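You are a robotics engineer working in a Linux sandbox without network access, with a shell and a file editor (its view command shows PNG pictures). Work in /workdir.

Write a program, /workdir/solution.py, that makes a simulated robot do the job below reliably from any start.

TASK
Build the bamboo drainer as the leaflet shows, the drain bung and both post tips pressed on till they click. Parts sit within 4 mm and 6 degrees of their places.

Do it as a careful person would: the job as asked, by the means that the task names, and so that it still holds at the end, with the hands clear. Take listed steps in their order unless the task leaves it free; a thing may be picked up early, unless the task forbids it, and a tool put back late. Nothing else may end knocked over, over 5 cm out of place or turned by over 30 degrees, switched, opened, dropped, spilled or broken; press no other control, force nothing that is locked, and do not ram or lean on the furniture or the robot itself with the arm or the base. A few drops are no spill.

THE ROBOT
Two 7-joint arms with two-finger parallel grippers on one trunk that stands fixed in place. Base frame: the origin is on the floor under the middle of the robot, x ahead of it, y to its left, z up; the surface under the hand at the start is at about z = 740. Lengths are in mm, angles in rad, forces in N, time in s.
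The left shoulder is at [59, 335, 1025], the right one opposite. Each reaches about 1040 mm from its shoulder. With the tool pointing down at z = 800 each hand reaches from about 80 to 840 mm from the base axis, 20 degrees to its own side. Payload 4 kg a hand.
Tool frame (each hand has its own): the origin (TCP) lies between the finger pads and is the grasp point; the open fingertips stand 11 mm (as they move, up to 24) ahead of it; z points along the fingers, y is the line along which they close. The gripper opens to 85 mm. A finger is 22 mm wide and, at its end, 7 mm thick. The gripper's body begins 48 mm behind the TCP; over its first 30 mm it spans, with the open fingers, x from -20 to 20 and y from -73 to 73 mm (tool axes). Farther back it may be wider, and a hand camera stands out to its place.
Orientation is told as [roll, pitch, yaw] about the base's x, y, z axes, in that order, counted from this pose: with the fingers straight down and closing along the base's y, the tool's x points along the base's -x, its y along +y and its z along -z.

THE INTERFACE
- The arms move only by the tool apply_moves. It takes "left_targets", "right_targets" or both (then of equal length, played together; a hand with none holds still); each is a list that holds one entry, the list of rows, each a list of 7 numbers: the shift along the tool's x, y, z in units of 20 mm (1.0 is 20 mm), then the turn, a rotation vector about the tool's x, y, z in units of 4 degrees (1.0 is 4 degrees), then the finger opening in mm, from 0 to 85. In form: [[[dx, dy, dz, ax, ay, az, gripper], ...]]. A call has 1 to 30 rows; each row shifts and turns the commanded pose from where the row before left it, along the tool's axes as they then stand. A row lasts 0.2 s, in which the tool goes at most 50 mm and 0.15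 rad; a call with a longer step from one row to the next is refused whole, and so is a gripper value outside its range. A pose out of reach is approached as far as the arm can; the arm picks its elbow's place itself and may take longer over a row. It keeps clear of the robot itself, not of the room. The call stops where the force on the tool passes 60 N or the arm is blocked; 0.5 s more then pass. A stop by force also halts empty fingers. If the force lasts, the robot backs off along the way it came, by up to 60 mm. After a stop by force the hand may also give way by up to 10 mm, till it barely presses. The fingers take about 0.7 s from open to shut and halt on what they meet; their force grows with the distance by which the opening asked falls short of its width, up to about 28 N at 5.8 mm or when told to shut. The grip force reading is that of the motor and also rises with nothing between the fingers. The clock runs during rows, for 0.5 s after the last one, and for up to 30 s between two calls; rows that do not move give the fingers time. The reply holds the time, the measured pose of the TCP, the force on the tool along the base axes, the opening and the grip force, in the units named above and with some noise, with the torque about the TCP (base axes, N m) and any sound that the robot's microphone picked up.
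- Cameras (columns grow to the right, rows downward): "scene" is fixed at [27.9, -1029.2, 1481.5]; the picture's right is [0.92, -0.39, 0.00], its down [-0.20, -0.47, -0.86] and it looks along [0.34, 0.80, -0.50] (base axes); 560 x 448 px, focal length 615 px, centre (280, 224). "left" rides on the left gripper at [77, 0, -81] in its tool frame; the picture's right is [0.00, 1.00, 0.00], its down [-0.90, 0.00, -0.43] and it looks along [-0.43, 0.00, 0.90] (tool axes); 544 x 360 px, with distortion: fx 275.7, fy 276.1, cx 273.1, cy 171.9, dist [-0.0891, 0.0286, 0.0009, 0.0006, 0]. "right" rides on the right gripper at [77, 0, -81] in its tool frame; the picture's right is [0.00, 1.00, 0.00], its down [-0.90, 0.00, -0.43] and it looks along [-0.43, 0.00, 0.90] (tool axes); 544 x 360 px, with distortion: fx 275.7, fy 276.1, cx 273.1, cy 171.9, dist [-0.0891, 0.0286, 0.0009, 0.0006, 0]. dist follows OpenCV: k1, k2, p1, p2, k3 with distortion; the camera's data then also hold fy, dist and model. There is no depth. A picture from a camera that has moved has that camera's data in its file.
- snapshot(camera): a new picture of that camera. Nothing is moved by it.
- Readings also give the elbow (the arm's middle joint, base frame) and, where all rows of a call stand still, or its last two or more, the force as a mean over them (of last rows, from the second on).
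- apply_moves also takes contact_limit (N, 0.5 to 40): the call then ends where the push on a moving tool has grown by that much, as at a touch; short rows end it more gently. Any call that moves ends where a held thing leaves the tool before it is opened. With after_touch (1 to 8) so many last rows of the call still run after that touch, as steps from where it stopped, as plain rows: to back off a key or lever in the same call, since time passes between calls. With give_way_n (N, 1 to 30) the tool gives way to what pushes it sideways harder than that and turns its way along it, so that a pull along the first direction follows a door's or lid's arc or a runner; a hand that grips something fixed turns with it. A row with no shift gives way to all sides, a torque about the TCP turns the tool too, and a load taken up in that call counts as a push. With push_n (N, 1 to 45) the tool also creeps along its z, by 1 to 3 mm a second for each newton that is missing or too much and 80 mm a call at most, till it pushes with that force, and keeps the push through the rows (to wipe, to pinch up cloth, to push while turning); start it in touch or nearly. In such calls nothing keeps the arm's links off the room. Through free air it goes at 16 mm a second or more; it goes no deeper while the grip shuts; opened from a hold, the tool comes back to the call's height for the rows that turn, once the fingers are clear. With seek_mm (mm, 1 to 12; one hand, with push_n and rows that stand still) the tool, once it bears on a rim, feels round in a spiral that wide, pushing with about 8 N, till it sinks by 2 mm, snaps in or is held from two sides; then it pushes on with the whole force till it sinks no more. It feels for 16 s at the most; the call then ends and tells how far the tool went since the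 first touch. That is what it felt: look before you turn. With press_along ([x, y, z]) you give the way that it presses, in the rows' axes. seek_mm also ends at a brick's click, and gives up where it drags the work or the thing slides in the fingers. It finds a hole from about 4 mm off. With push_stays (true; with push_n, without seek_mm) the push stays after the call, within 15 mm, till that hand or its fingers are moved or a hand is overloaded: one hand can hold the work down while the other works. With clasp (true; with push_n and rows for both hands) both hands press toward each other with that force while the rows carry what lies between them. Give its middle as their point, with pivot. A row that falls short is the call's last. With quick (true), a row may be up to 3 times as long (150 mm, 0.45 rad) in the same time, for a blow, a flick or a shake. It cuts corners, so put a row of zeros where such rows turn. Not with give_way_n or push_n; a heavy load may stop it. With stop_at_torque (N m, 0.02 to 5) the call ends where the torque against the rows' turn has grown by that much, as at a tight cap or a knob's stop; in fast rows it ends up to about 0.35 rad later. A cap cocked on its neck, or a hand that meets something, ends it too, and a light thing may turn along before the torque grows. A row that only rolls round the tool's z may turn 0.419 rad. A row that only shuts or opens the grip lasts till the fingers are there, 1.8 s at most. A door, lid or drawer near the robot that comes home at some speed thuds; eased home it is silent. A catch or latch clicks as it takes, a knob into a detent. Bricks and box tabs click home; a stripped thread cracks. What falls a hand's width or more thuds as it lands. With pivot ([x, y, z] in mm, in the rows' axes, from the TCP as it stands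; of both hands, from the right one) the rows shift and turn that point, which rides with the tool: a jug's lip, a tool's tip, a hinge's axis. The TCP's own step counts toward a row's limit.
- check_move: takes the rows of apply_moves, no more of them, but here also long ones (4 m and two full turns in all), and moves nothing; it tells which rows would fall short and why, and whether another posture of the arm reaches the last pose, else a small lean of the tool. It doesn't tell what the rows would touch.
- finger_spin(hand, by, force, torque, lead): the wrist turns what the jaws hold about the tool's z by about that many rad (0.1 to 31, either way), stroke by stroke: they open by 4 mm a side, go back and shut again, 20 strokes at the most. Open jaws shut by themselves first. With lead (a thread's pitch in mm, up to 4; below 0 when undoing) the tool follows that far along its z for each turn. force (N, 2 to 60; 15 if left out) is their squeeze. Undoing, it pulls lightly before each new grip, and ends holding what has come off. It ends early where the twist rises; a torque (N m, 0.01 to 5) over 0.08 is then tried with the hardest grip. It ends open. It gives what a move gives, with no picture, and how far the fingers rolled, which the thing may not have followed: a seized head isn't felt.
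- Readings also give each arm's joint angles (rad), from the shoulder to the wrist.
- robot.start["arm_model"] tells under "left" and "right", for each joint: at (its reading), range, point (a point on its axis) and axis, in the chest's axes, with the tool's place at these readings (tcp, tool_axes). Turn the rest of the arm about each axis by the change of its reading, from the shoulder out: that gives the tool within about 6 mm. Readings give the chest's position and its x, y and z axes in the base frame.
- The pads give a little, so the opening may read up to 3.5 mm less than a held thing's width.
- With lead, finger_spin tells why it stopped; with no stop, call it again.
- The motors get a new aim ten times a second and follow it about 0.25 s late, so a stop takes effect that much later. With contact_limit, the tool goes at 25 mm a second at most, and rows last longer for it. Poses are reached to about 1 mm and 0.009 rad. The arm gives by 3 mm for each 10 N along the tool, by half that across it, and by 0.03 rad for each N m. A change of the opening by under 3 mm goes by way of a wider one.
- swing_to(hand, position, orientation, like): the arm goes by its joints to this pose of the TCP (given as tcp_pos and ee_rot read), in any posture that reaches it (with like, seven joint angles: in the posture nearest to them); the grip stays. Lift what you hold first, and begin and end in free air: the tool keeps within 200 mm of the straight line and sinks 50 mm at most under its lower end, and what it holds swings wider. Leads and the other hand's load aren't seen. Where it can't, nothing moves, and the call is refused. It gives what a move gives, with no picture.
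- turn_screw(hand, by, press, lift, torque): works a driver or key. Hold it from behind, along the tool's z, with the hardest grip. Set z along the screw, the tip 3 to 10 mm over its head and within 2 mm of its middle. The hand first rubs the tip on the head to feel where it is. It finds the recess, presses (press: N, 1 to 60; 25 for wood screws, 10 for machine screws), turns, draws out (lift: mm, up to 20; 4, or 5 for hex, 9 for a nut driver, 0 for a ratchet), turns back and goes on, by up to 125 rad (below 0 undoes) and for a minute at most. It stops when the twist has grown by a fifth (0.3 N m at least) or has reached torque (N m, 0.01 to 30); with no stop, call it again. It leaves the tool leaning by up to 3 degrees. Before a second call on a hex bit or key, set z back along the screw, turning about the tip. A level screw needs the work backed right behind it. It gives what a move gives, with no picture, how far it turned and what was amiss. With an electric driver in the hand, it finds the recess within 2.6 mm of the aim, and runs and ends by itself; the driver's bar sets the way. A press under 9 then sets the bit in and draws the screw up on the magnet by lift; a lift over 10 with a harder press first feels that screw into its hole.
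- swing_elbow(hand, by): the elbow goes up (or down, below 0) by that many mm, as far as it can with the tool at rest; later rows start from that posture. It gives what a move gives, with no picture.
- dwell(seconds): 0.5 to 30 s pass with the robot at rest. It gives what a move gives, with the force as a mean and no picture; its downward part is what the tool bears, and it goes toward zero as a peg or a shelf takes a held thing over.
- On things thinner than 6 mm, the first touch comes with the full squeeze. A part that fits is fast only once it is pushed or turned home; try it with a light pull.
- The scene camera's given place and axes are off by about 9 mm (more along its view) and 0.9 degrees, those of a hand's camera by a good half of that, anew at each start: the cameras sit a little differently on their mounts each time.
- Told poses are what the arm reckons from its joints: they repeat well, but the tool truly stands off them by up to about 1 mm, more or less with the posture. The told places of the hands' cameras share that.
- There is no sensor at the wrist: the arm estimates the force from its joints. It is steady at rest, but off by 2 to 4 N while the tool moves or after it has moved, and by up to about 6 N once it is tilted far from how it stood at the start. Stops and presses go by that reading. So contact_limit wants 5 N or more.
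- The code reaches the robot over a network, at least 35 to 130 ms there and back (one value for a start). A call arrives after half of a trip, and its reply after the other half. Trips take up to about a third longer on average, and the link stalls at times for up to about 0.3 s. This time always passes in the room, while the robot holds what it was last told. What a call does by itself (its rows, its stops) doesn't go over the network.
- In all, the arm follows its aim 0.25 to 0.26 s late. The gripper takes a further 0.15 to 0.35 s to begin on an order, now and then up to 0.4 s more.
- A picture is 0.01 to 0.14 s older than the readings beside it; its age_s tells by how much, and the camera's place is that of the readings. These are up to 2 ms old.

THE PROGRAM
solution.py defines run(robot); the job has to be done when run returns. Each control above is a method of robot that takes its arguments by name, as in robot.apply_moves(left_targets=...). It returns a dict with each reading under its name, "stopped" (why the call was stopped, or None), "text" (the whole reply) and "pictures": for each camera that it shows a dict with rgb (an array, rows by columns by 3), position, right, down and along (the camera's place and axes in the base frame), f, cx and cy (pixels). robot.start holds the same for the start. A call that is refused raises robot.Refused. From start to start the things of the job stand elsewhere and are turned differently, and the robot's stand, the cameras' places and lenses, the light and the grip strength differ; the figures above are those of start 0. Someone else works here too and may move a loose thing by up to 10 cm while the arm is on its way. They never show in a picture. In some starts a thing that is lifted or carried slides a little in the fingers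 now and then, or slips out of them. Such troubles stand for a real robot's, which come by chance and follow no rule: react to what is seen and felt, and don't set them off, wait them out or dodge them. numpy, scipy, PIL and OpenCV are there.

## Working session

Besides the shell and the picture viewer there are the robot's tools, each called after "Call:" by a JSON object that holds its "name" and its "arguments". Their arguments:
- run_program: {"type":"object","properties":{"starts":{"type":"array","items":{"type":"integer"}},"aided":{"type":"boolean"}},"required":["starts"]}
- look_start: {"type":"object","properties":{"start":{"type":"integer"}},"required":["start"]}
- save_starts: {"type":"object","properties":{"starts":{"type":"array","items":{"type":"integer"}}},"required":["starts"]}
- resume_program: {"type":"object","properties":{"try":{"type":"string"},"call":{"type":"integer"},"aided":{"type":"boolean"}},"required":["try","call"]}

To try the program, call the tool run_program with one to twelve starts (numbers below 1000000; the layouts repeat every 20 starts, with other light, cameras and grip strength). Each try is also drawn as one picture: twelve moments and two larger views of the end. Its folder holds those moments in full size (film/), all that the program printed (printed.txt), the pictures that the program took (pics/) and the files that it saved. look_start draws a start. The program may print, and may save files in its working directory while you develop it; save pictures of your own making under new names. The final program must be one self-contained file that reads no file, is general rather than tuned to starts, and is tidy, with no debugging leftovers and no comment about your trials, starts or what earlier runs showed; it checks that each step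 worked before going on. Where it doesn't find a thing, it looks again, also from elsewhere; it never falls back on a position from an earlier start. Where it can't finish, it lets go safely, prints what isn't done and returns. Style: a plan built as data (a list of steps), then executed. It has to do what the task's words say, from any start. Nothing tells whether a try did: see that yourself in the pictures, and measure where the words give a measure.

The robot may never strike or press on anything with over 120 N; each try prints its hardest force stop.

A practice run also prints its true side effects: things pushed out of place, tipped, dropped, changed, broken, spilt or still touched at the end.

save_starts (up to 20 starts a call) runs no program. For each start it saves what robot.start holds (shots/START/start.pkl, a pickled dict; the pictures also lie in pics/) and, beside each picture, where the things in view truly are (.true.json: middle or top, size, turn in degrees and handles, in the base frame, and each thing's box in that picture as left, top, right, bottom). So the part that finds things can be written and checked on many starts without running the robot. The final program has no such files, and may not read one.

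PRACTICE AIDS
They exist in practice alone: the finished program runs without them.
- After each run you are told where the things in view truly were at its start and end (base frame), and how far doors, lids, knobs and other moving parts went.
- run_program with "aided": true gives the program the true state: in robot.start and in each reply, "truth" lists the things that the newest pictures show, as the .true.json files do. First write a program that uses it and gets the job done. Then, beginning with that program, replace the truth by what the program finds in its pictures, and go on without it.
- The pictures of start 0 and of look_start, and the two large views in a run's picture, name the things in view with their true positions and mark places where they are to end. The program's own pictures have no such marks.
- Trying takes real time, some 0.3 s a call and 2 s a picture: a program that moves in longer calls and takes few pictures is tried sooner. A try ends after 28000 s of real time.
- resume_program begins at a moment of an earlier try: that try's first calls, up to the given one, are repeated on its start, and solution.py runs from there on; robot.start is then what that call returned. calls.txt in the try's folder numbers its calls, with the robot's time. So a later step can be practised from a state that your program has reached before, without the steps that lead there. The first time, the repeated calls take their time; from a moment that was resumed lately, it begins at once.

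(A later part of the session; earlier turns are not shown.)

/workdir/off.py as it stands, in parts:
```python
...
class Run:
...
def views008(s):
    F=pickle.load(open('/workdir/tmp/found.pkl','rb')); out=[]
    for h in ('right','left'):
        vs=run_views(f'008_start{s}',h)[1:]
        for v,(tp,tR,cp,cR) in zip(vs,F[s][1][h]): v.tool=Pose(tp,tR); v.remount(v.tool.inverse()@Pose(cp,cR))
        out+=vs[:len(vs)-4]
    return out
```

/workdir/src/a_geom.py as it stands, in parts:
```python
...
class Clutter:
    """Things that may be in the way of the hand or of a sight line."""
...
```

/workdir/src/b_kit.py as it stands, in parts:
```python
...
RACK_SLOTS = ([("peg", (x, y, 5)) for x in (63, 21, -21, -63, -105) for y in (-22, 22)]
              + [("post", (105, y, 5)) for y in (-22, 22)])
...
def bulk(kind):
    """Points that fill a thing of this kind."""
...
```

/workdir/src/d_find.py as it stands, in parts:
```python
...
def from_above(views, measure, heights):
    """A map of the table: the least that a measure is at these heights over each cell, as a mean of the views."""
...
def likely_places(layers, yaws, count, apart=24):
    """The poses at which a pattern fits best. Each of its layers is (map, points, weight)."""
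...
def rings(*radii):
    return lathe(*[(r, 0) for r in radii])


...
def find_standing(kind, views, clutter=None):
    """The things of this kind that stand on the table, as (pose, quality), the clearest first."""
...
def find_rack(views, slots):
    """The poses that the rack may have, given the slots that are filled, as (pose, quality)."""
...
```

```bash
cd /workdir && cat src/g_job.py; cat devlog.py off.py
```

```text
# ---------------------------------------------------------------- the things on the table

LOOSE = {"base": 1, "rack": 1, "leaflet": 1, "rail": 2, "cup": 1, "divider": 1, "tip": 2, "bung": 1}
SEEN = 0.45                 # the share of a thing's outline that has to lie on edges
OVERVIEW = TABLE + 340
LOOKOUTS = [(330, 320), (560, 320), (560, 70), (330, 70)]


class Thing:
    """A thing whose pose follows its host: another thing, an arm, or None for the table."""

    def __init__(self, kind, pose, host=None):
        self.kind, self.host = kind, host
        self.pose = pose

    @property
    def pose(self):
        return self.host.pose @ self.local if self.host else self.local

    @pose.setter
    def pose(self, pose):
        self.local = self.host.pose.inverse() @ pose if self.host else pose

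    @property
    def shape(self):
        return (SEATED if isinstance(self.host, Thing) else SHAPES)[self.kind]

    def hand_to(self, host):
        pose, self.host = self.pose, host
        self.pose = pose


class Bench:
    """Knows where the things are, and moves the hands among them."""

    def __init__(self, robot):
        self.arms = [Arm(robot, "right"), Arm(robot, "left")]
        self.things = []

    @property
    def arm(self):
        """The arm that is at work."""
        return self.arms[0]

    @property
    def held(self):
        return next((thing for thing in self.things if thing.host is self.arm), None)

    def of_kind(self, kind):
        return [thing for thing in self.things if thing.kind == kind]

    def clutter(self, *but):
        return Clutter([thing.pose(bulk(thing.kind)) for thing in self.things if thing not in but])

    def travel(self, goal):
        """Takes the hand up as far as the way needs, across, and down to a pose."""
        arm, held = self.arm, self.held
        load = [held.local(bulk(held.kind))] if held else []
        body = np.concatenate([*hand_body(round(max(arm.opening, arm.asked))), *load])[::2]
        clutter, way = self.clutter(held), arm.way(goal, 20)
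        movable = [PARTS[thing.kind].top for thing in self.things if thing.kind in PARTS and not thing.host]
        floor = TABLE + 15 + max(movable + [45]) if len(way) > 3 else TABLE

        def raised(pose):
            return pose.shifted(max(z - pose.p[2], 0) * Z)

        z = min(way[0].p[2], goal.p[2])
        for pose in way:
            while z < OVERVIEW and (raised(pose)(body)[:, 2].min() < floor
                                    or clutter.gaps(raised(pose)(body), 18).min() < 18):
                z += 10
        if z > way[0].p[2] + 3:
            arm.go(raised(way[0]))
        arm.go(raised(goal))
        if z > goal.p[2] + 3:
            arm.go(goal, 5, contact_limit=TOUCH)
        dbg("   travel z", z - TABLE, "j", arm.reading("joint angles"), "elbow", arm.reading("elbow")[2])  # dbg

    def park(self):
        self.travel(Pose((380, self.arm.side * 560, OVERVIEW), facing(self.arm.side * 70 * DEG)))

    def use(self, arm):
        if arm is not self.arm:
            self.park()
            self.arms.reverse()

    def look_from(self, x, y, z, twist=20 * DEG):
        place = Pose((x, y, z), DOWN)
        yaw = self.arm.side * max(self.arm.side * self.arm.bearing(place) + twist, 0)
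        self.travel(Pose(place.p, facing(yaw)))
        return self.arm.look()

    def look_round(self, shift=0):
        return [self.look_from(x - shift, self.arm.side * (y - shift), OVERVIEW) for x, y in LOOKOUTS]

    def calibrate_arm(self):
        """Fits the hand camera's mount to pictures of the base; gives the pictures and the base's pose."""
        arm = self.arm
        for shift in (0, 40, 80):
            views = self.look_round(shift)
            arm.mount = rough_mount(views, arm.mount)
            for view in views:
                view.remount(arm.mount)
            marks = [(shape, pose) for kind, shape in (("base", SHAPES["base"][1:]), ("rail", SHAPES["rail"]))
                     for pose, quality in find_standing(kind, views)[:LOOSE[kind]] if kind == "base" or quality > 0.55]
            if not marks or marks[0][0] is SHAPES["rail"]:
                continue
            views += [self.look_from(*(marks[0][1].p[:2] - (40, 0)), TABLE + height, twist * DEG)
                      for height, twist in ((250, 30), (250, 115), (250, 200), (170, 200), (170, 115), (170, 30))]
            mount, (base, *_) = calibrate(views, marks, arm.mount)
            for view in views:
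                view.remount(mount)
            quality = refine(views, marks[0][0], base, ON_TABLE)[1]
            dbg("calibrated", arm.name, quality, mount.p, base.p, base.yaw / DEG)  # dbg
            if quality > 0.6:
                arm.mount = mount
                return views[:6], base
        raise Trouble("the drainer's base was not found")

    def survey(self):
        """Calibrates both hands and finds the whole kit."""
        views, middle = [], None
        for arm in self.arms[::-1]:
            self.use(arm)
            seen, base = self.calibrate_arm()
            if middle is None or flat(middle - base.p) > 6:
                views, middle = [], np.r_[base.p[:2], TABLE]
            arm.offset = middle - base.p
            for view in seen:
                view.tool = view.tool.shifted(arm.offset)
                view.remount(arm.mount)
            views += seen
        for shift in (40, 40, 80, 80, None):
            for kind, count in LOOSE.items():
                if len(self.of_kind(kind)) < count:
                    found = self.find(kind, views)[:count - len(self.of_kind(kind))]
                    self.things += [Thing(kind, pose) for pose in found]
                    if found and kind == "rack":
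                        rack = self.things[-1]
                        self.things += [Thing(kind, rack.pose @ Pose(at), rack) for kind, at in RACK_SLOTS]
            missing = [kind for kind, count in LOOSE.items() if len(self.of_kind(kind)) < count]
            if not missing:
                return
            if shift:
                self.use(self.arms[1])
                views = self.look_round(shift)
        raise Trouble(f"not found: {', '.join(missing)}")

    def find(self, kind, views, lost=None):
        """The poses of the things of a kind that stand where nothing is known to be, the clearest first."""
        riders = [thing for thing in self.things if lost and thing.host is lost]
        others = self.clutter(lost, *riders)
        if kind == "rack":
            found = find_rack(views, [(thing.kind, thing.local.p) for thing in riders] if lost else RACK_SLOTS)
        else:
            found = find_standing(kind, views, others)
        dbg(" found", kind, *[(pose.p[:2].round(), round(quality, 2)) for pose, quality in found[:4]])  # dbg
        return [pose for pose, quality in found if quality > SEEN and others.gaps(pose(10 * Z), 6) == 6]

    def locate(self, thing, views, play=(2, 2, 0, 0, 0, 0.02)):
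        """Fits a thing near where it should be; tells whether it is there."""
        before, clutter = thing.pose, self.clutter(thing)
        guess, _ = best_of(views, thing.shape, before, around(before, 5, 1, np.r_[-1:2] * DEG), clutter)
        pose, quality = refine(views, thing.shape, before, play, clutter=clutter)
        other, better = refine(views, thing.shape, guess, play, clutter=clutter)
        if better > quality + 0.05:
            pose, quality = other, better
        note("locate", thing.kind, views[0], pose, before, quality)  # dbg
        if quality > SEEN:
            thing.pose = pose
        return quality > SEEN

    def look_at(self, place, height, twist):
        """A picture of a place, from as near over it as the arm gets."""
        arm = self.arm
        out = (place - arm.shoulder)[:2]
        spot = arm.shoulder[:2] + unit(out) * np.clip(flat(out) - 30, 200, 630)
        return self.look_from(*spot, TABLE + height, twist)

    def search(self, thing):
        """Finds a thing that is not where it was: near there, or else anywhere on the table."""
        dbg(" SEARCH", thing.kind, thing.pose.p)  # dbg
        views = [self.look_at(thing.pose.p, 260, twist * DEG) for twist in (20, 110)]
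        if self.locate(thing, views):
            return
        for arm in [None] + ([self.arm] if self.held else self.arms[:]):
            if arm:
                self.use(arm)
                views = self.look_round()
            for pose in self.find(thing.kind, views, thing) if thing.kind in LOOSE else []:
                thing.host, thing.local = None, pose
                return
        raise Trouble(f"the {thing.kind} was not found again")

    def search_with_host(self, thing):
        """Finds a thing again that may have been moved along with what it sits in."""
        if thing.host:
            self.search_with_host(thing.host)
        self.search(thing)

    def measure_held(self, view):
        """Fits the held part's pose in the fingers."""
        thing, frame = self.held, self.arm.pose @ Pose((0, 0, 10))
        before, twist = thing.pose, 0.02 * bool(PARTS[thing.kind].period)
        slid = [nudged(before, np.array([x, 0, z, 0, pitch * DEG, 0]), frame)
                for x, z, pitch in product(np.r_[-6:7:1.5], np.r_[-9:19:1.5], np.r_[-12:13:2])]
        play = (1, 0.5, 0.7, 0.004, 0.015, twist)
        pose, quality = refine([view], thing.shape, before, play, frame, widths=(5, 3, 2, 1.5))
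        other, better = refine([view], thing.shape, best_of([view], thing.shape, before, slid)[0], play, frame)
        if better > quality + 0.1:
            note("held0", thing.kind, view, pose, before, quality, frame)  # dbg
            pose, quality = other, better
        note("held", thing.kind, view, pose, before, quality, frame)  # dbg
        if quality > SEEN:
            thing.pose = pose


# ---------------------------------------------------------------- building

class Job(Bench):
    def __init__(self, robot):
        super().__init__(robot)
        self.built = {}

    def host(self, step):
        return self.of_kind("base")[0] if step.host == "base" else self.built[step.host]

    def seat(self, step):
        """Where the step's part belongs. A round host passes on the turn of the base."""
        host = self.host(step)
        square = host if host.kind in ("base", "rail") else host.host
        return level(*host.pose(step.seat), square.pose.yaw)

    def miss(self, thing, step):
        """The part's pose as seen from its seat."""
        return self.seat(step).inverse() @ thing.pose

    def pick(self, thing, step):
        part = PARTS[thing.kind]
        for _ in range(3):
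            arm, tool = choose_grasp(self.arms, thing.kind, thing.pose, self.seat(step), self.clutter(thing))
            grasp = thing.pose.inverse() @ tool
            self.use(arm)
            arm.asked = opening_for(thing.kind)
            self.travel(tool.shifted((part.top - part.low + 26) * Z))
            if self.locate(thing, [arm.look()]):
                break
            self.search_with_host(thing)
        else:
            raise Trouble(f"the {thing.kind} does not show where it was found")
        for rise in (part.top - part.low + 3, 0):
            arm.go((thing.pose @ grasp).shifted(rise * Z), 5, contact_limit=TOUCH)
        arm.grip(0)
        miss = (thing.pose @ grasp).inverse() @ arm.pose
        dbg("   shut", arm.opening, arm.reading("finger_force"), "miss", miss.p, "force", arm.reading("contact_force"))  # dbg
        if abs(arm.opening - part.width) > 2.5:
            raise Trouble(f"the fingers shut to {arm.opening:.0f} mm on the {thing.kind}")
        miss = Pose(miss.p * (1, 0, 1), turn(Rotation.from_matrix(miss.R).as_rotvec() * Y))
        thing.host, thing.local = arm, (grasp @ miss).inverse()
        arm.go(arm.pose.shifted(30 * Z), 10)

    def insert(self, thing, step):
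        arm, part = self.arm, PARTS[thing.kind]

        def over_seat(height):
            return self.seat(step) @ Pose(height * Z) @ spin @ thing.local.inverse()

        for _ in range(3):
            turned = easiest_turn(arm, thing.kind, self.seat(step), thing.local.inverse(), self.clutter(thing))[1]
            spin = self.seat(step).inverse() @ turned
            self.travel(over_seat(part.depth + 22))
            view = arm.look()
            self.measure_held(view)
            if not self.locate(self.host(step), [view]):
                self.search_with_host(self.host(step))
            elif flat(self.miss(thing, step).p) < 8 and thing.pose.tilt < 4 * DEG:
                break
        else:
            raise Trouble(f"the {thing.kind} did not come over its place")
        for gap in (10, 3):
            arm.go(over_seat(part.depth + gap), 4, contact_limit=TOUCH)
        dbg("   above", self.miss(thing, step).p)  # dbg
        arm.move(over_seat(-3), 2, contact_limit=TOUCH)
        dbg("   down", self.miss(thing, step).p, arm.reading("contact_force"))  # dbg
        if self.miss(thing, step).p[2] > (4.5 if part.clicks else 2.5):
            arm.press(12, seek_mm=4)
            self.measure_held(arm.look())
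        elif not part.clicks:
            arm.press(10)
        dbg("   in", self.miss(thing, step).p, arm.reading("contact_force"))  # dbg
        if self.miss(thing, step).p[2] > (4.5 if part.clicks else 3):
            raise Trouble(f"the {thing.kind} did not go in")
        for force in (12, 16, 20):
            if part.clicks and not arm.clicks:
                arm.press(force)

    def let_go(self, thing, host):
        arm, part = self.arm, PARTS[thing.kind]
        thing.hand_to(host)
        arm.grip(opening_for(thing.kind))
        arm.go(arm.pose.shifted((part.top - part.low + 22) * Z), 10)

    def press_on_top(self, thing):
        """Presses a part home with the shut fingertips."""
        arm = self.arm
        arm.grip(0)
        touch = Pose(thing.pose(PARTS[thing.kind].top * Z), arm.pose.R) @ Pose(-reach_of_fingers(0) * Z)
        arm.go(touch.shifted(6 * Z), 4, contact_limit=TOUCH)
        arm.move(touch.shifted(-3 * Z), 2, contact_limit=TOUCH)
        for force in (25, 40):
            if not arm.clicks:
                arm.press(force)
        arm.go(touch.shifted(25 * Z), 10)
        arm.grip(opening_for(thing.kind))

    def sits(self, thing, step, views):
        """Whether the pictures show a part in its seat."""
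        thing.pose = self.seat(step)
        seen = self.locate(thing, views, (0.3, 0.3, 2, 0.005, 0.005, 0.02))
        miss = self.miss(thing, step)
        twist = abs(miss.yaw) if PARTS[thing.kind].period else 0
        return seen and np.linalg.norm(miss.p) < 4 and max(miss.tilt, twist) < 5 * DEG

    def back_off(self):
        """Gets the hand free after something went wrong."""
        arm, held = self.arm, self.held
        arm.ease()
        if held and arm.opening < PARTS[held.kind].width - 4:
            held.hand_to(None)
        if not self.held and arm.asked < arm.opening + 2:
            arm.grip(arm.opening + 12)
        arm.move(arm.pose.shifted(50 * Z), 10)

    def attempt(self, thing, step):
        if not self.held:
            self.pick(thing, step)
        self.arm.clicks = 0
        self.insert(thing, step)
        self.let_go(thing, self.host(step))
        sits = self.sits(thing, step, [self.arm.look()])
        if PARTS[thing.kind].clicks and not self.arm.clicks:
            self.press_on_top(thing)
            if not self.arm.clicks:
                raise Trouble(f"the {thing.kind} did not click")
        if not sits:
            views = [self.look_at(self.seat(step).p, 200, twist * DEG) for twist in (20, 110)]
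            self.locate(self.of_kind("base")[0], views)
            if not self.sits(thing, step, views):
                raise Trouble(f"the {thing.kind} does not sit in its place")

    def carry_out(self, step):
        dbg("STEP", step.name)  # dbg
        thing = next(thing for thing in self.of_kind(step.kind) if thing not in self.built.values())
        for _ in range(3):
            try:
                self.attempt(thing, step)
                self.built[step.name] = thing
                return
            except Trouble as why:
                print(f"{step.name}: {why}")
                dbg("TROUBLE", why)  # dbg
                self.back_off()
        raise Trouble(f"the {step.name} could not be fitted")


def run(robot):
    job, steps = Job(robot), list(PLAN)
    try:
        job.survey()
        steps = dev_steps(job, steps)  # dbg
        while steps:
            job.carry_out(steps[0])
            steps.pop(0)
            checkpoint(job)  # dbg
    except (Trouble, robot.Refused) as why:
        print(f"Stopped: {why}. Not done: {len(steps)}.")
        return
    job.park()


# ---- practice only: record every call and reply
import pickle as _pk, traceback as _tb, sys as _sys, base64 as _b64, re as _re, time as _time
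class _Rec:
    def __init__(s, r):
        s._r = r; s.start = r.start; s.Refused = r.Refused; s.log = [('start', {}, s._slim(r.start))]
    def _slim(s, d):
        d = dict(d); d['pictures'] = {k: {a: b for a, b in v.items() if a != 'rgb'} for k, v in (d.get('pictures') or {}).items()}
        return d
    def __getattr__(s, n):
        def f(**k):
            d = getattr(s._r, n)(**k); s.log.append((n, k, s._slim(d))); _S['n'] = len(s.log)-1+_S['n0']
            if 't' in d: _S['t'] = d['t']
            if 'truth' in d: _S['truth'] = d['truth']
            return d
        return f
_S = {'n': 0, 'n0': 0, 't': 0, 'f': None, 'notes': [], 'cps': {}}
def dbg(*a):
    with np.printoptions(precision=2, suppress=True, linewidth=200):
        print(f"[{_S['n']} {_S['t']:.0f}s]", *[round(float(x), 2) if isinstance(x, (float, np.floating)) else x for x in a], file=_S['f'] or _sys.stdout, flush=True)
def extra(reply):
    return ' | '.join(l[:200] for l in reply['text'].split('\n') if l and not _re.match(r'(left[_ ]|right[_ ]|t:|chest|stopped in row.*changed by as much)', l))[:400]
def _pp(p): return (p.p.tolist(), p.R.tolist())
def _up(t): return Pose(t[0], np.array(t[1]))
def note(what, kind, view, pose, before, quality, frame=None):
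    frame = frame or Pose(before.p)
    d = frame.inverse() @ pose @ before.inverse() @ frame
    dbg('  ', what, kind, 'q', quality, 'd', d.p, Rotation.from_matrix(d.R).as_rotvec()/DEG, 'at', pose.p.round(1))
    _S['notes'].append(dict(n=_S['n'], what=what, kind=kind, pose=_pp(pose), before=_pp(before), q=quality, state=_state(_S['job'])))
def _state(job):
    def ref(h): return None if h is None else h.name if isinstance(h, Arm) else job.things.index(h)
    return dict(arms=[(a.name, _pp(a.mount), a.offset.tolist(), a.cast.tolist(), a.asked) for a in job.arms],
                things=[(t.kind, _pp(t.local), ref(t.host)) for t in job.things], built={k: ref(t) for k, t in job.built.items()})
def _restore(job, st):
    job.arms.sort(key=lambda a: a.name != st['arms'][0][0])
    for a, (n, m, o, c, asked) in zip(job.arms, st['arms']): a.mount, a.offset, a.cast, a.asked = _up(m), np.array(o), np.array(c), asked
    job.things[:] = [Thing(k, _up(p)) for k, p, h in st['things']]
    for t, (k, p, h) in zip(job.things, st['things']):
        t.host = None if h is None else job.things[h] if isinstance(h, int) else next(a for a in job.arms if a.name == h)
    job.built.clear(); job.built.update({k: job.things[i] for k, i in st['built'].items()})
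def checkpoint(job):
    _S['cps'][_S['n']] = _state(job); dbg('checkpoint', _S['n'], 'cpu', _time.process_time())
def dev_steps(job, steps):
    checkpoint(job)
    return [s for s in steps if s.name not in job.built and _re.search(_DEV.get('only', ''), s.name)]
_run = run
_init = Job.__init__
def _init2(self, robot):
    _init(self, robot); _S['job'] = self
Job.__init__ = _init2
def run(robot):
    rec = _Rec(robot); _S['f'] = open('log.txt', 'w')
    if 'state' in _DEV:
        st, first = _pk.loads(_b64.b64decode(_DEV['state'])); _S['n0'] = _S['n'] = _DEV['n']
        for p in first['pictures'].values(): p['rgb'] = np.zeros((9, 9, 3))
        rec.start = {**first, **robot.start, 'pictures': first['pictures']}
        rec.start.update({k: v for k, v in rec.dwell(seconds=0.5).items() if k != 'pictures'})
        Job.survey = lambda job: _restore(job, st)
    try:
        _run(rec)
    except Exception:
        _tb.print_exc(file=_S['f']); print('CRASH', _tb.format_exc()[-600:])
    finally:
        _pk.dump(rec.log, open('calls.pkl', 'wb')); _pk.dump({k: _S[k] for k in ('notes', 'cps', 'n0')}, open('notes.pkl', 'wb')); _S['f'].close()
"""offline helpers: exec src, rebuild views from a run"""
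import glob as _g, pickle, json, time
from util import sheet
def dbg(*a):
    with np.printoptions(precision=2, suppress=True, linewidth=200): print(*[round(float(x),2) if isinstance(x,(float,np.floating)) else x for x in a])
for _f in sorted(_g.glob('/workdir/src/*.py')): exec(compile(open(_f).read(),_f,'exec'))
from PIL import Image
np.set_printoptions(suppress=True,linewidth=200,precision=2)
_R0=np.diag([-1.,1,-1])
M0=Pose((77,0,-81.6),np.array([[0,1,0],[-.90245,0,-.4308],[-.4308,0,.90245]]).T)
def tool_of(d,h): return Pose(d[h+'_tcp_pos'],Rotation.from_euler('xyz',d[h+'_ee_rot']).as_matrix()@_R0)
def run_views(run,hand,mount=None,only=None):
    log=pickle.load(open(f'runs/{run}/calls.pkl','rb')); files=sorted(_g.glob(f'runs/{run}/pics/*_{hand}.png'),key=lambda f:int(f.split('/')[-1].split('_')[0])); out=[];k=0;cast=None
    for i,(n,kw,d) in enumerate(log):
        if 't' in d and hand+'_tcp_pos' in d: last=d
        if hand in d['pictures']:
            f=files[k];k+=1
            if only is not None and i not in only and cast is not None: continue
            p=dict(d['pictures'][hand]);p['rgb']=np.array(Image.open(f).convert('RGB'))
            if cast is None: cast=colour_cast(p['rgb'])
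            if only is not None and i not in only: continue
            v=View(p,tool_of(last,hand),last[hand+'_opening'],mount or M0,cast);v.pic=p;v.call=i;v.file=f;out.append(v)
    return out
def truth(s):
    seen={}
    for cam in ['scene','right','left']:
        for t in json.load(open(f'shots/{s%20}/pics/000_{cam}.true.json'))['things']: seen[(t['name'],tuple(t['centre']))]=t
    out={}
    for t in seen.values(): out.setdefault(t['name'].split()[-1],[]).append(level(*t['centre'][:2],t['foot_top_z'][0],t['yaw']*DEG))
    return out
def draw(v,items,k=3,crop=None,fingers=False):
    im=cv2.resize(v.pic['rgb'],None,fx=k,fy=k,interpolation=cv2.INTER_CUBIC);allp=[]
    for shape,pose in items:
        m=Match(v,SHAPES[shape] if isinstance(shape,str) else shape,pose,1.5)
        if not len(m.points): continue
        uv=v.project(pose(m.points));allp.append(uv)
        for q,h in zip(uv,m.hits(pose)): cv2.circle(im,tuple(np.round((q+.5)*k-.5).astype(int).tolist()),1 if k>1 else 0,(0,255,0) if h>.5 else (255,0,255),-1)
    if fingers: cv2.drawContours(im,cv2.findContours(cv2.resize(v.fingers,None,fx=k,fy=k,interpolation=0),1,2)[0],-1,(255,255,0),1)
    if crop and not allp: im=cv2.resize(im,(crop,crop))
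    if crop and allp:
        a=np.concatenate(allp);c=((a.min(0)+a.max(0))/2*k); im=cv2.getRectSubPix(im,(crop,crop),tuple(c.tolist()))
    return im

def up(t): return Pose(t[0],np.array(t[1]))
def note(*a,**k): pass
class Run:
    def __init__(s,run):
        s.dir=_g.glob(f'/workdir/runs/{run}')[0]; s.log=pickle.load(open(s.dir+'/calls.pkl','rb')); N=pickle.load(open(s.dir+'/notes.pkl','rb')); s.notes=N['notes']; s.n0=N['n0']; s.cps=N['cps']; s.files={}
        for h in ('left','right'):
            fs=sorted(_g.glob(f'{s.dir}/pics/*_{h}.png'),key=lambda f:int(f.split('/')[-1].split('_')[0]))
            cs=[i+s.n0 for i,(n,k,d) in enumerate(s.log) if n=='snapshot' and k['camera']==h]
            fs=[f for f in fs if not f.split('/')[-1].startswith('000')]
            s.files.update({c:(h,f) for c,f in zip(cs[::-1],fs[::-1])})
    def state(s,n):
        c=[x['state'] for x in s.notes if x['n']<=n]; return c[-1] if c else (s.notes[0]['state'] if s.notes else list(s.cps.values())[0])
    def view(s,n):
        h,f=s.files[n]; i=n-s.n0; p=dict(s.log[i][2]['pictures'][h]); p['rgb']=np.array(Image.open(f).convert('RGB'))
        last=next(d for _,_,d in s.log[i::-1] if h+'_tcp_pos' in d); a=next(a for a in s.state(n)['arms'] if a[0]==h)
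        v=View(p,tool_of(last,h).shifted(np.array(a[2])),last[h+'_opening'],up(a[1]),np.array(a[3])); v.pic=p; v.hand=h; v.n=n; return v
    def things(s,x):
        st=x['state']; v=s.view(max(n for n in s.files if n<=x['n'])); T=[Thing(k,up(p)) for k,p,h in st['things']]
        for t,(k,p,h) in zip(T,st['things']): t.host=None if h is None else T[h] if isinstance(h,int) else Thing('arm',v.tool)
        return T
    def show(s,sel,out='tmp/a.png',k=2,crop=400,cols=4):
        ims=[]
        for x in s.notes:
            if sel(x) and x['n'] in s.files:
                im=draw(s.view(x['n']),[(x['kind'],up(x['pose']))],k,crop); cv2.putText(im,f"{x['n']} {x['what']} {x['kind']} {x['q']:.2f}",(3,14),0,.5,(255,255,0),1); ims.append(im)
        if out: sheet(ims,out,cols)
        return ims
def views008(s):
    F=pickle.load(open('/workdir/tmp/found.pkl','rb')); out=[]
    for h in ('right','left'):
        vs=run_views(f'008_start{s}',h)[1:]
        for v,(tp,tR,cp,cR) in zip(vs,F[s][1][h]): v.tool=Pose(tp,tR); v.remount(v.tool.inverse()@Pose(cp,cR))
        out+=vs[:len(vs)-4]
    return out
```

```bash
cd /workdir && ls runs | tr '\n' ' ' && cat t_find.py t_held.py t_plan.py util.py
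```

```text
002_start1 003_start0 004_start0 005_start0 006_start0 007_start0 008_start1 008_start11 008_start12 008_start15 008_start16 008_start17 008_start4 008_start5 009_start0 010_start0 011_start0 012_start1 012_start2 012_start3 012_start4 012_start5 012_start6 from off import *
import sys
from t_dims import dims
ob={};ims=[];out={}
for s in (1,4,5,11,12,15,16,17):
    T=truth(s);V={};t0=time.time()
    for h in ('right','left'):
        vs=run_views(f'008_start{s}',h)[1:];n=len(vs)-6
        m=rough_mount(vs[:3],M0)
        for v in vs: v.remount(m)
        if h=='right': b=find_standing('base',vs[:n]); base=b[0][0]
        if abs(wrap(vs[-3].tool.yaw))<.3:
            m,ps=calibrate(vs,[(SHAPES['base'][1:],base)]+[(SHAPES['rail'],p) for p in T['rail']],m); print(s,h,ps[0].p-T['base'][0].p,end=' ')
            for v in vs: v.tool=v.tool.shifted((TABLE-ps[0].p[2])*Z); v.remount(m)
        V[h]=vs
    print()
    sv=V['right'][:4]+V['left'][:3]+V['right'][4:7]
    items=[];cl=[]
    for k,n in (('base',1),('leaflet',1),('rail',2),('cup',1),('divider',1),('tip',2),('bung',1)):
        t1=time.time();f=find_standing(k,sv,Clutter(cl)); items+=[(k,p) for p,q in f[:n]]; cl+=[p(bulk(k)) for p,q in f[:n]]
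        print('  ',k,' '.join('(%.0f %.0f %.0f) %.2f'%(p.p[0],p.p[1],p.yaw/DEG,q) for p,q in f[:n]),'|%.2f'%f[n][1] if len(f)>n else '',end=';')
    p,q=find_rack(V['left'][:3]+[V['right'][3]],RACK_SLOTS)[0];items+=[('rack',p)]+[(k,p@Pose(at)) for k,at in RACK_SLOTS]
    print('\n   rack',p.p-np.mean([t.p for t in T['peg']+T['post']],0),round(p.yaw/DEG-T['peg'][0].yaw/DEG-90,1),round(q,2),round(time.time()-t0))
    for k,p in items: ob.setdefault(k,[]).extend((v,p) for v in (V['left'][:3] if k in('rack',) else V['right']))
    out[s]=([(k,p.p,p.R) for k,p in items],{h:[(v.tool.p,v.tool.R,v.camera.p,v.camera.R) for v in V[h]] for h in V})
    if s in (5,17): ims+=[draw(V['right'][0],items,2)[:560],draw(V['left'][0],items,2)[:560,200:850]]
pickle.dump(out,open('tmp/found.pkl','wb'))
Image.fromarray(np.vstack([np.hstack(ims[:2]),np.hstack(ims[2:])])).save('tmp/a.png')

dims('rack',0,0,ob['rack'],'xyabh',3)
from off import *
import sys,glob
NAMES={'peg':'bamboo peg','post':'glass post','cup':'cutlery cup','rail':'bamboo rail','tip':'post tip','divider':'cup divider','bung':'drain bung'}
def true_centre(r,x):
    d=r.log[x['n']-r.n0][2]; k=x['kind']; c=up(x['before'])(PARTS[k].top/2*Z)
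    ts=[t for t in d.get('truth',[]) if t['name']==NAMES[k]]
    if not ts: return None
    t=min(ts,key=lambda t:np.linalg.norm(np.array(t['centre'])-c))
    return t if np.linalg.norm(np.array(t['centre'])-c)<25 else None
if __name__=='__main__':
  for run in sorted(glob.glob('runs/'+sys.argv[1])):
    r=Run(run[5:]); out=[]
    for x in r.notes:
        if x['what']=='held' and (t:=true_centre(r,x)):
            h=r.files[x['n']][0]; tool=tool_of(next(d for _,_,d in r.log[x['n']-r.n0::-1] if h+'_tcp_pos' in d),h); m=PARTS[x['kind']].top/2*Z
            a,b=[tool.R.T@(np.array(t['centre'])-up(x[w])(m)) for w in ('before','pose')]
            if max(abs(a[[0,2]]).max(),abs(b[[0,2]]).max())>1.9: out.append(f"{x['n']}{x['kind']} prior({a[0]:.0f},{a[2]:.0f}) fit({b[0]:.0f},{b[2]:.0f}){t.get('tilt','')}")
    print(run,len([x for x in r.notes if x['what']=='held']),'; '.join(out))
  print(t)
from off import *
import off,sys
off.dbg=lambda *a:None
class Rb: start=pickle.load(open('shots/0/start.pkl','rb'))
F=pickle.load(open('tmp/found.pkl','rb'))
F[0]=([(k,(up(p) if h is None else up(st['things'][h][1])@up(p)).p,(up(p) if h is None else up(st['things'][h][1])@up(p)).R) for st in [Run('009*').cps[42]] for k,p,h in st['things']],)
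for s in F:
  job=Job(Rb)
  job.things=[Thing(k,Pose(p,R)) for k,p,R in F[s][0] if (s,k)!=(16,'leaflet')]
  job.built['base']=job.things[0];out=[];t0=time.time()
  for step in PLAN:
    thing=next(t for t in job.things if t.kind == step.kind and t not in job.built.values());cl=job.clutter(thing)
    arm,tool=choose_grasp(job.arms, thing.kind, thing.pose, job.seat(step), cl)[-2:]
    if arm is not job.arm: job.arms.reverse()
    g=thing.pose.inverse()@tool; t2=easiest_turn(arm,thing.kind,job.seat(step),g,cl)[1]@g
    f,r=hand_body(opening_for(thing.kind)); gap=[int(cl.gaps(t(b),40).min()) for t in (tool,t2) for b in (f,r)]
    a,b=arm.angles(tool)/DEG,arm.angles(t2)/DEG
    out.append(f"{step.kind[:3]}:{arm.name[0]}{a[2]:.0f}>{b[2]:.0f}"+(f"/L{a[1]:.0f}" if abs(a[1])>1 else '')+(f"/o{flat(g.p):.0f}" if flat(g.p)>12 else '')+(str(gap) if min(gap[::2])<9 or min(gap[1::2])<17 else '')+(f"!{max(arm.strain(tool),arm.strain(t2)):.0f}" if max(arm.strain(tool),arm.strain(t2))>3 else ''))
    thing.host=job.built[step.host];thing.local=Pose(step.seat);job.built[step.name]=thing
  print(s,int(time.time()-t0),'s',' '.join(out))
import numpy as np, json, cv2, glob
from PIL import Image
def load(path):
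    d=json.load(open(path.replace('.png','.json')))
    d={k:(np.array(v) if isinstance(v,list) else v) for k,v in d.items()}
    d['rgb']=np.array(Image.open(path).convert('RGB')); return d
def proj(d,P):
    P=np.asarray(P,float)-d['position']
    z=P@d['along']; x=P@d['right']/z; y=P@d['down']/z
    if 'dist' in d:
        k1,k2,p1,p2,k3=d['dist']; r2=x*x+y*y; s=1+k1*r2+k2*r2*r2+k3*r2**3
        x,y=x*s+2*p1*x*y+p2*(r2+2*x*x), y*s+p1*(r2+2*y*y)+2*p2*x*y
    return np.stack([d['f']*x+d['cx'], d.get('fy',d['f'])*y+d['cy']],-1)
def sheet(paths,out,cols=3,scale=1,crop=None,rot=False):
    ims=[]
    for p in paths:
        im=Image.open(p).convert('RGB') if isinstance(p,str) else Image.fromarray(p)
        if crop: im=im.crop(crop)
        if rot: im=im.rotate(180)
        if scale!=1: im=im.resize((int(im.width*scale),int(im.height*scale)),Image.BICUBIC)
        if isinstance(p,str):
            a=np.array(im); cv2.putText(a,p.split('/')[-1][:-4],(2,12),0,0.45,(255,255,0),1); im=Image.fromarray(a)
        ims.append(im)
    w=max(i.width for i in ims);h=max(i.height for i in ims)
    M=Image.new('RGB',(w*min(cols,len(ims)),h*((len(ims)+cols-1)//cols)))
    for k,im in enumerate(ims): M.paste(im,((k%cols)*w,(k//cols)*h))
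    M.save(out)
```

```bash
cd /workdir && ls runs/012_start4 runs/012_start4/film; ls shots; cat runs/012_start2/printed.txt
```

```text
runs/012_start4:
calls.pkl
calls.txt
film
film.png
log.txt
notes.pkl
pics
printed.txt
solution.py

runs/012_start4/film:
00_0s.png
01_16s.png
02_33s.png
03_47s.png
04_61s.png
05_74s.png
06_99s.png
07_111s.png
08_126s.png
09_142s.png
10_158s.png
11_177s.png
0
1
10
11
12
13
14
15
16
17
18
19
2
3
4
5
6
7
8
9
peg 3 of the other rail: the peg did not come over its place
peg 3 of the other rail: the peg did not come over its place
peg 4 of the other rail: the peg did not go in
peg 5 of the other rail: the peg did not go in
peg 5 of the other rail: the peg did not go in
```

```bash
cd /workdir && cp tmp/found.pkl tmp/found_bak.pkl && cat > t_find2.py <<'E'
from off import *
import sys
for s in (1,4,5,11,12,15,16,17):
    sv=views008(s); cl=[]; t0=time.time(); print(s,end=' ')
    for k,n in (('base',1),('leaflet',1),('rail',2),('cup',1),('divider',1),('tip',2),('bung',1)):
        f=find_standing(k,sv,Clutter(cl)); cl+=[p(bulk(k)) for p,q in f[:n]]
        print(k,' '.join('(%.0f %.0f) %.2f'%(p.p[0],p.p[1],q) for p,q in f[:n]),'|%.2f'%f[n][1] if len(f)>n else '',end='; ')
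    print('rack',[round(q,2) for p,q in find_rack(sv,RACK_SLOTS)],round(time.time()-t0))
E
python t_find2.py
```

```text
1 base (527 -48) 0.82 ; leaflet (680 -290) 0.58 |0.25; rail (368 -103) 0.98 (307 49) 0.87 ; cup (560 -247) 0.83 |0.32; divider (455 -257) 0.91 |0.05; tip (287 -247) 1.00 (463 -324) 0.98 |0.46; bung (210 499) 0.69 |0.40; rack [0.78, 0.66] 20
4 base (540 56) 0.73 ; leaflet (749 -42) 0.63 |0.40; rail (354 37) 0.85 (473 348) 0.60 ; cup (664 -173) 0.62 |0.39; divider (549 -166) 0.72 |0.11; tip (400 -45) 0.82 (429 -218) 0.71 ; bung (467 -166) 0.71 |0.49; rack [0.49, 0.46] 20
5 base (553 -19) 0.82 ; leaflet (755 -62) 0.70 |0.37; rail (362 84) 0.91 (423 -5) 0.77 ; cup (778 -215) 0.79 |0.38; divider (627 -236) 0.84 |0.08; tip (407 -160) 0.87 (380 -268) 0.84 |0.47; bung (468 -268) 0.84 |0.46; rack [0.68, 0.58] 21
11 base (482 87) 0.77 ; leaflet (650 23) 0.55 |0.35; rail (252 152) 0.96 (315 23) 0.86 ; cup (477 -120) 0.60 |0.41; divider (261 -142) 0.70 |0.09; tip (320 168) 0.94 (397 -193) 0.89 ; bung (597 -112) 0.90 |0.55; rack [0.77, 0.61] 19
12 base (454 10) 0.82 ; leaflet (604 -101) 0.61 |0.28; rail (243 -64) 1.00 (296 52) 0.90 ; cup (484 -212) 0.72 |0.39; divider (648 -285) 0.85 |0.11; tip (318 -233) 1.00 (311 -150) 1.00 |0.44; bung (366 -226) 1.00 |0.45; rack [0.71, 0.6] 20
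15 base (458 101) 0.73 ; leaflet (638 -13) 0.53 |0.41; rail (308 101) 0.74 (256 83) 0.72 ; cup (535 -122) 0.71 |0.42; divider (285 -179) 0.71 |0.09; tip (664 -199) 0.78 (388 -107) 0.76 ; bung (279 -82) 0.72 |0.55; rack [0.77, 0.65] 20
16 base (533 79) 0.61 ; leaflet (702 -2) 0.58 |0.32; rail (401 73) 0.59 (308 156) 0.57 ; cup (569 -120) 0.65 |0.39; divider (342 8) 0.64 |0.08; tip (492 -188) 0.83 (512 -141) 0.81 |0.36; bung (440 -127) 0.78 |0.39; rack [0.68, 0.58] 19
17 base (529 7) 0.84 ; leaflet (705 -138) 0.74 |0.39; rail (378 41) 0.98 (281 43) 0.95 ; cup (340 -255) 0.50 |0.36; divider (427 -194) 0.88 |0.09; tip (567 -248) 0.98 (316 -156) 0.90 |0.41; bung (511 -223) 0.95 |0.36; rack [0.75, 0.67] 18
```

View /workdir/runs/012_start4/film.png

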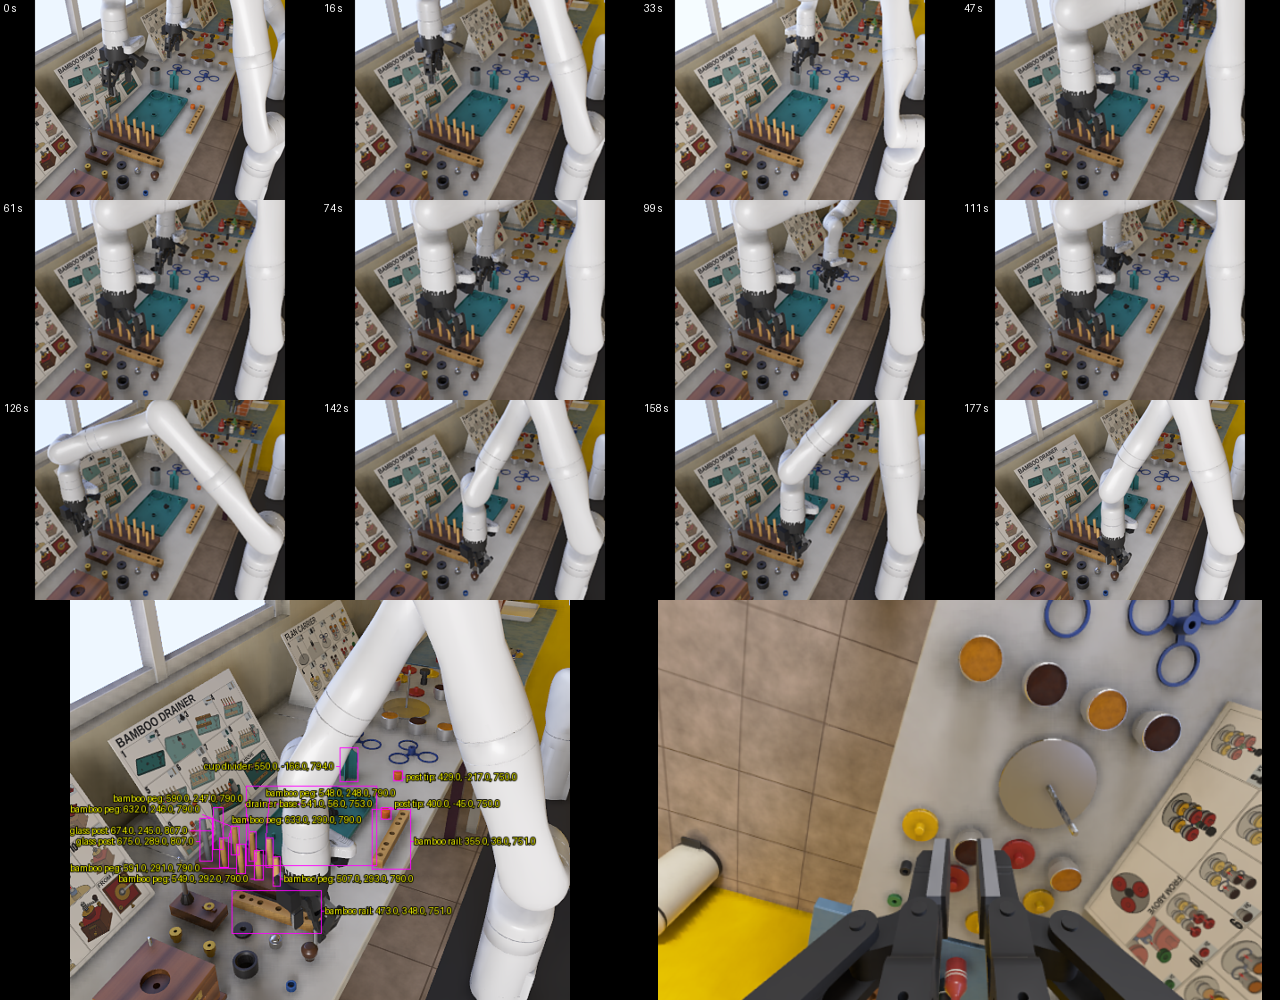

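```bash
cd /workdir && grep -h "locate bung" runs/012_start*/log.txt | sed 's/  */ /g' | cut -c1-120; cat > tmp/q.py <<'E'
from off import *
import glob
for k in ('base','rail','peg','post','cup','divider','tip','rack'):
    print(k, np.percentile([x['q'] for r in (2,5,6) for x in Run(f'012_start{r}').notes if x['kind']==k and x['what']=='locate'] or [0],[0,5,25,50,100]))
sv=views008(1)
black = from_above(sv, blackness, [10, 22])
P=likely_places([(black, rings(3, 8), 1), (black, rings(20), -2)], [0], 30); print([tuple(p.p[:2].astype(int).tolist()) for p in P])
col=np.stack([from_above(sv,lambda v:v.rgb[...,c],[0]) for c in range(3)],2)
im=np.vstack([np.clip(col*1.6,0,255),np.repeat(black[...,None],3,2)*255]).astype(np.uint8)
Image.fromarray(cv2.resize(im[::-1,::-1],None,fx=2,fy=2)).save('tmp/a.png')
E
PYTHONPATH=. python tmp/q.py
```

```text
[45 86s] locate bung q 1.0 d [ 0.56 -0.05 0. ] [ 0. 0. -0.01] at [ 378. -330.8 740. ]
[59 107s] locate bung q 0.97 d [-0.09 -0.07 0.02] [-0.08 -0.05 0.01] at [523.8 -4.8 745. ]
[45 82s] locate bung q 1.0 d [-0.22 0.22 0. ] [0. 0. 0.01] at [ 265.2 -147.4 740. ]
[68 114s] locate bung q 0.99 d [-7.82 2.48 7.05] [-0.01 -0. -1.08] at [483.9 37. 752. ]
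[85 139s] locate bung q 0.96 d [ 1.75 1.97 -0. ] [0. 0. 1.01] at [485.7 38.9 752. ]
[107 169s] locate bung q 1.0 d [-9.55 1.81 7.36] [-0.03 -0. -1.07] at [482.5 36.6 752.4]
[124 193s] locate bung q 0.45 d [0.89 0.12 0. ] [-0. -0. 0.08] at [483.4 36.7 752.4]
[133 203s] locate bung q 0.61 d [4.08 0.12 0. ] [-0. 0. -0.01] at [486.6 36.9 752.4]
[136 208s] locate bung q 0.54 d [ 3.98 -1.93 0. ] [0. 0. 0.95] at [490.6 35. 752.4]
[157 235s] locate bung q 0.66 d [ 0.98 -0.54 1.35] [ 0.01 -0. 0.07] at [493.5 34.3 746.3]
[46 96s] locate bung q 1.0 d [0.34 0.45 0. ] [ 0. 0. -0.03] at [ 468.9 -166.3 740. ]
[58 119s] locate bung q 0.14 d [ 0.17 0.17 -0. ] [-0. 0. 0.02] at [541.6 90.7 869.6]
[62 123s] locate bung q 0.11 d [ 4.66 -1.07 -0. ] [0. 0. 1.] at [546.1 89.4 869.6]
[65 130s] locate bung q 0.31 d [ 6.03 -0.61 0. ] [0. 0. 1.05] at [660.9 429.6 740. ]
[70 136s] locate bung q 0.32 d [-0.72 -4.93 0. ] [0. 0. 1.01] at [654.1 425.3 740. ]
[73 142s] locate bung q 0.31 d [-0.67 -0.68 0. ] [0. 0. 0.02] at [369.8 409.8 740. ]
[78 148s] locate bung q 0.53 d [7.07 1.18 0. ] [ 0. 0. -1.01] at [377.5 411.7 740. ]
[83 157s] locate bung q 0.3 d [-0.55 -1.19 0. ] [ 0. 0. -0.02] at [377. 410.5 740. ]
[88 163s] locate bung q 0.56 d [-0.73 -0.34 0. ] [ 0. 0. -0.] at [376.8 411.3 740. ]
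[91 169s] locate bung q 0.51 d [-1.34 0.03 0. ] [0. 0. 0.02] at [375.4 411.4 740. ]
[46 95s] locate bung q 1.0 d [-0.4 0.06 0. ] [ 0. 0. -0.02] at [ 468.9 -266.5 740. ]
[60 117s] locate bung q 0.96 d [-0.72 -0.17 0.86] [-0.03 -0.1 0.03] at [552.5 18.7 745.9]
[46 92s] locate bung q 1.0 d [1.29 0.2 0. ] [ 0. 0. -0.01] at [ 291.9 -234.4 740. ]
[60 114s] locate bung q 0.94 d [-0.46 0.01 0.19] [-0.05 -0.05 -0.03] at [475.9 36.5 745.2]Traceback (most recent call last):
  File "/workdir/tmp/q.py", line 1, in <module>
    from off import *
  File "/workdir/off.py", line 3, in <module>
    from util import sheet
  File "/workdir/util.py", line 1, in <module>
    import numpy as np, json, cv2, glob
ModuleNotFoundError: No module named 'cv2'
```

View /workdir/tmp/a.png

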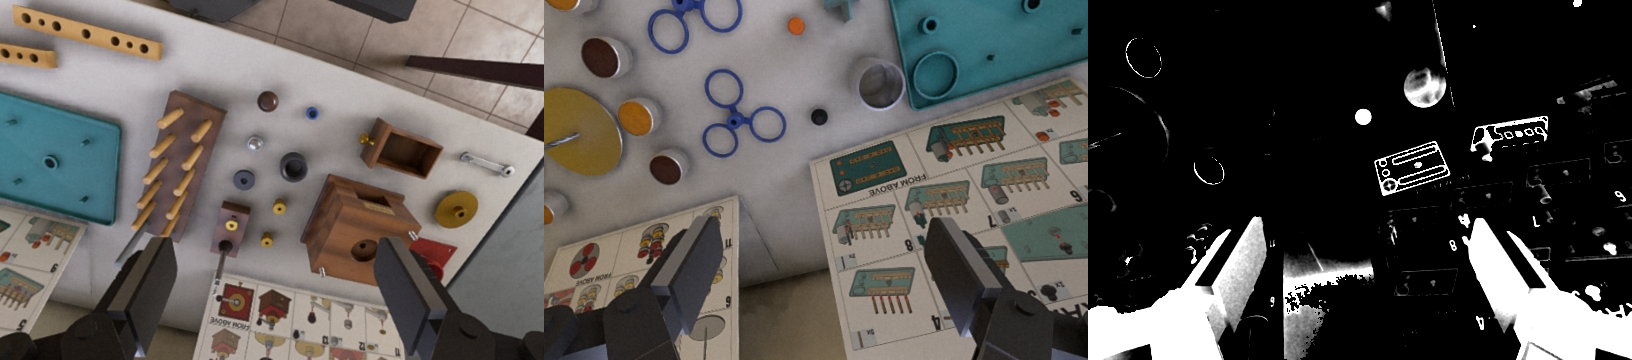

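```bash
cd /workdir && cp tmp/q.py q.py && python q.py
```

```text
base [0.53 0.55 0.75 0.85 0.97]
rail [0.86 0.87 0.97 0.98 1.  ]
peg [0.48 0.6  0.72 0.84 1.  ]
post [0.79 0.81 0.92 0.95 1.  ]
cup [0.07 0.07 0.85 0.9  0.99]
divider [0.86 0.86 0.89 0.94 1.  ]
tip [0.96 0.97 1.   1.   1.  ]
rack [0. 0. 0. 0. 0.]
[(207, 496), (192, 604), (327, 307), (195, 406), (873, -401), (594, 178), (588, -329), (201, 529), (807, 523), (195, 562), (723, 535), (207, 334), (462, 304)]
```

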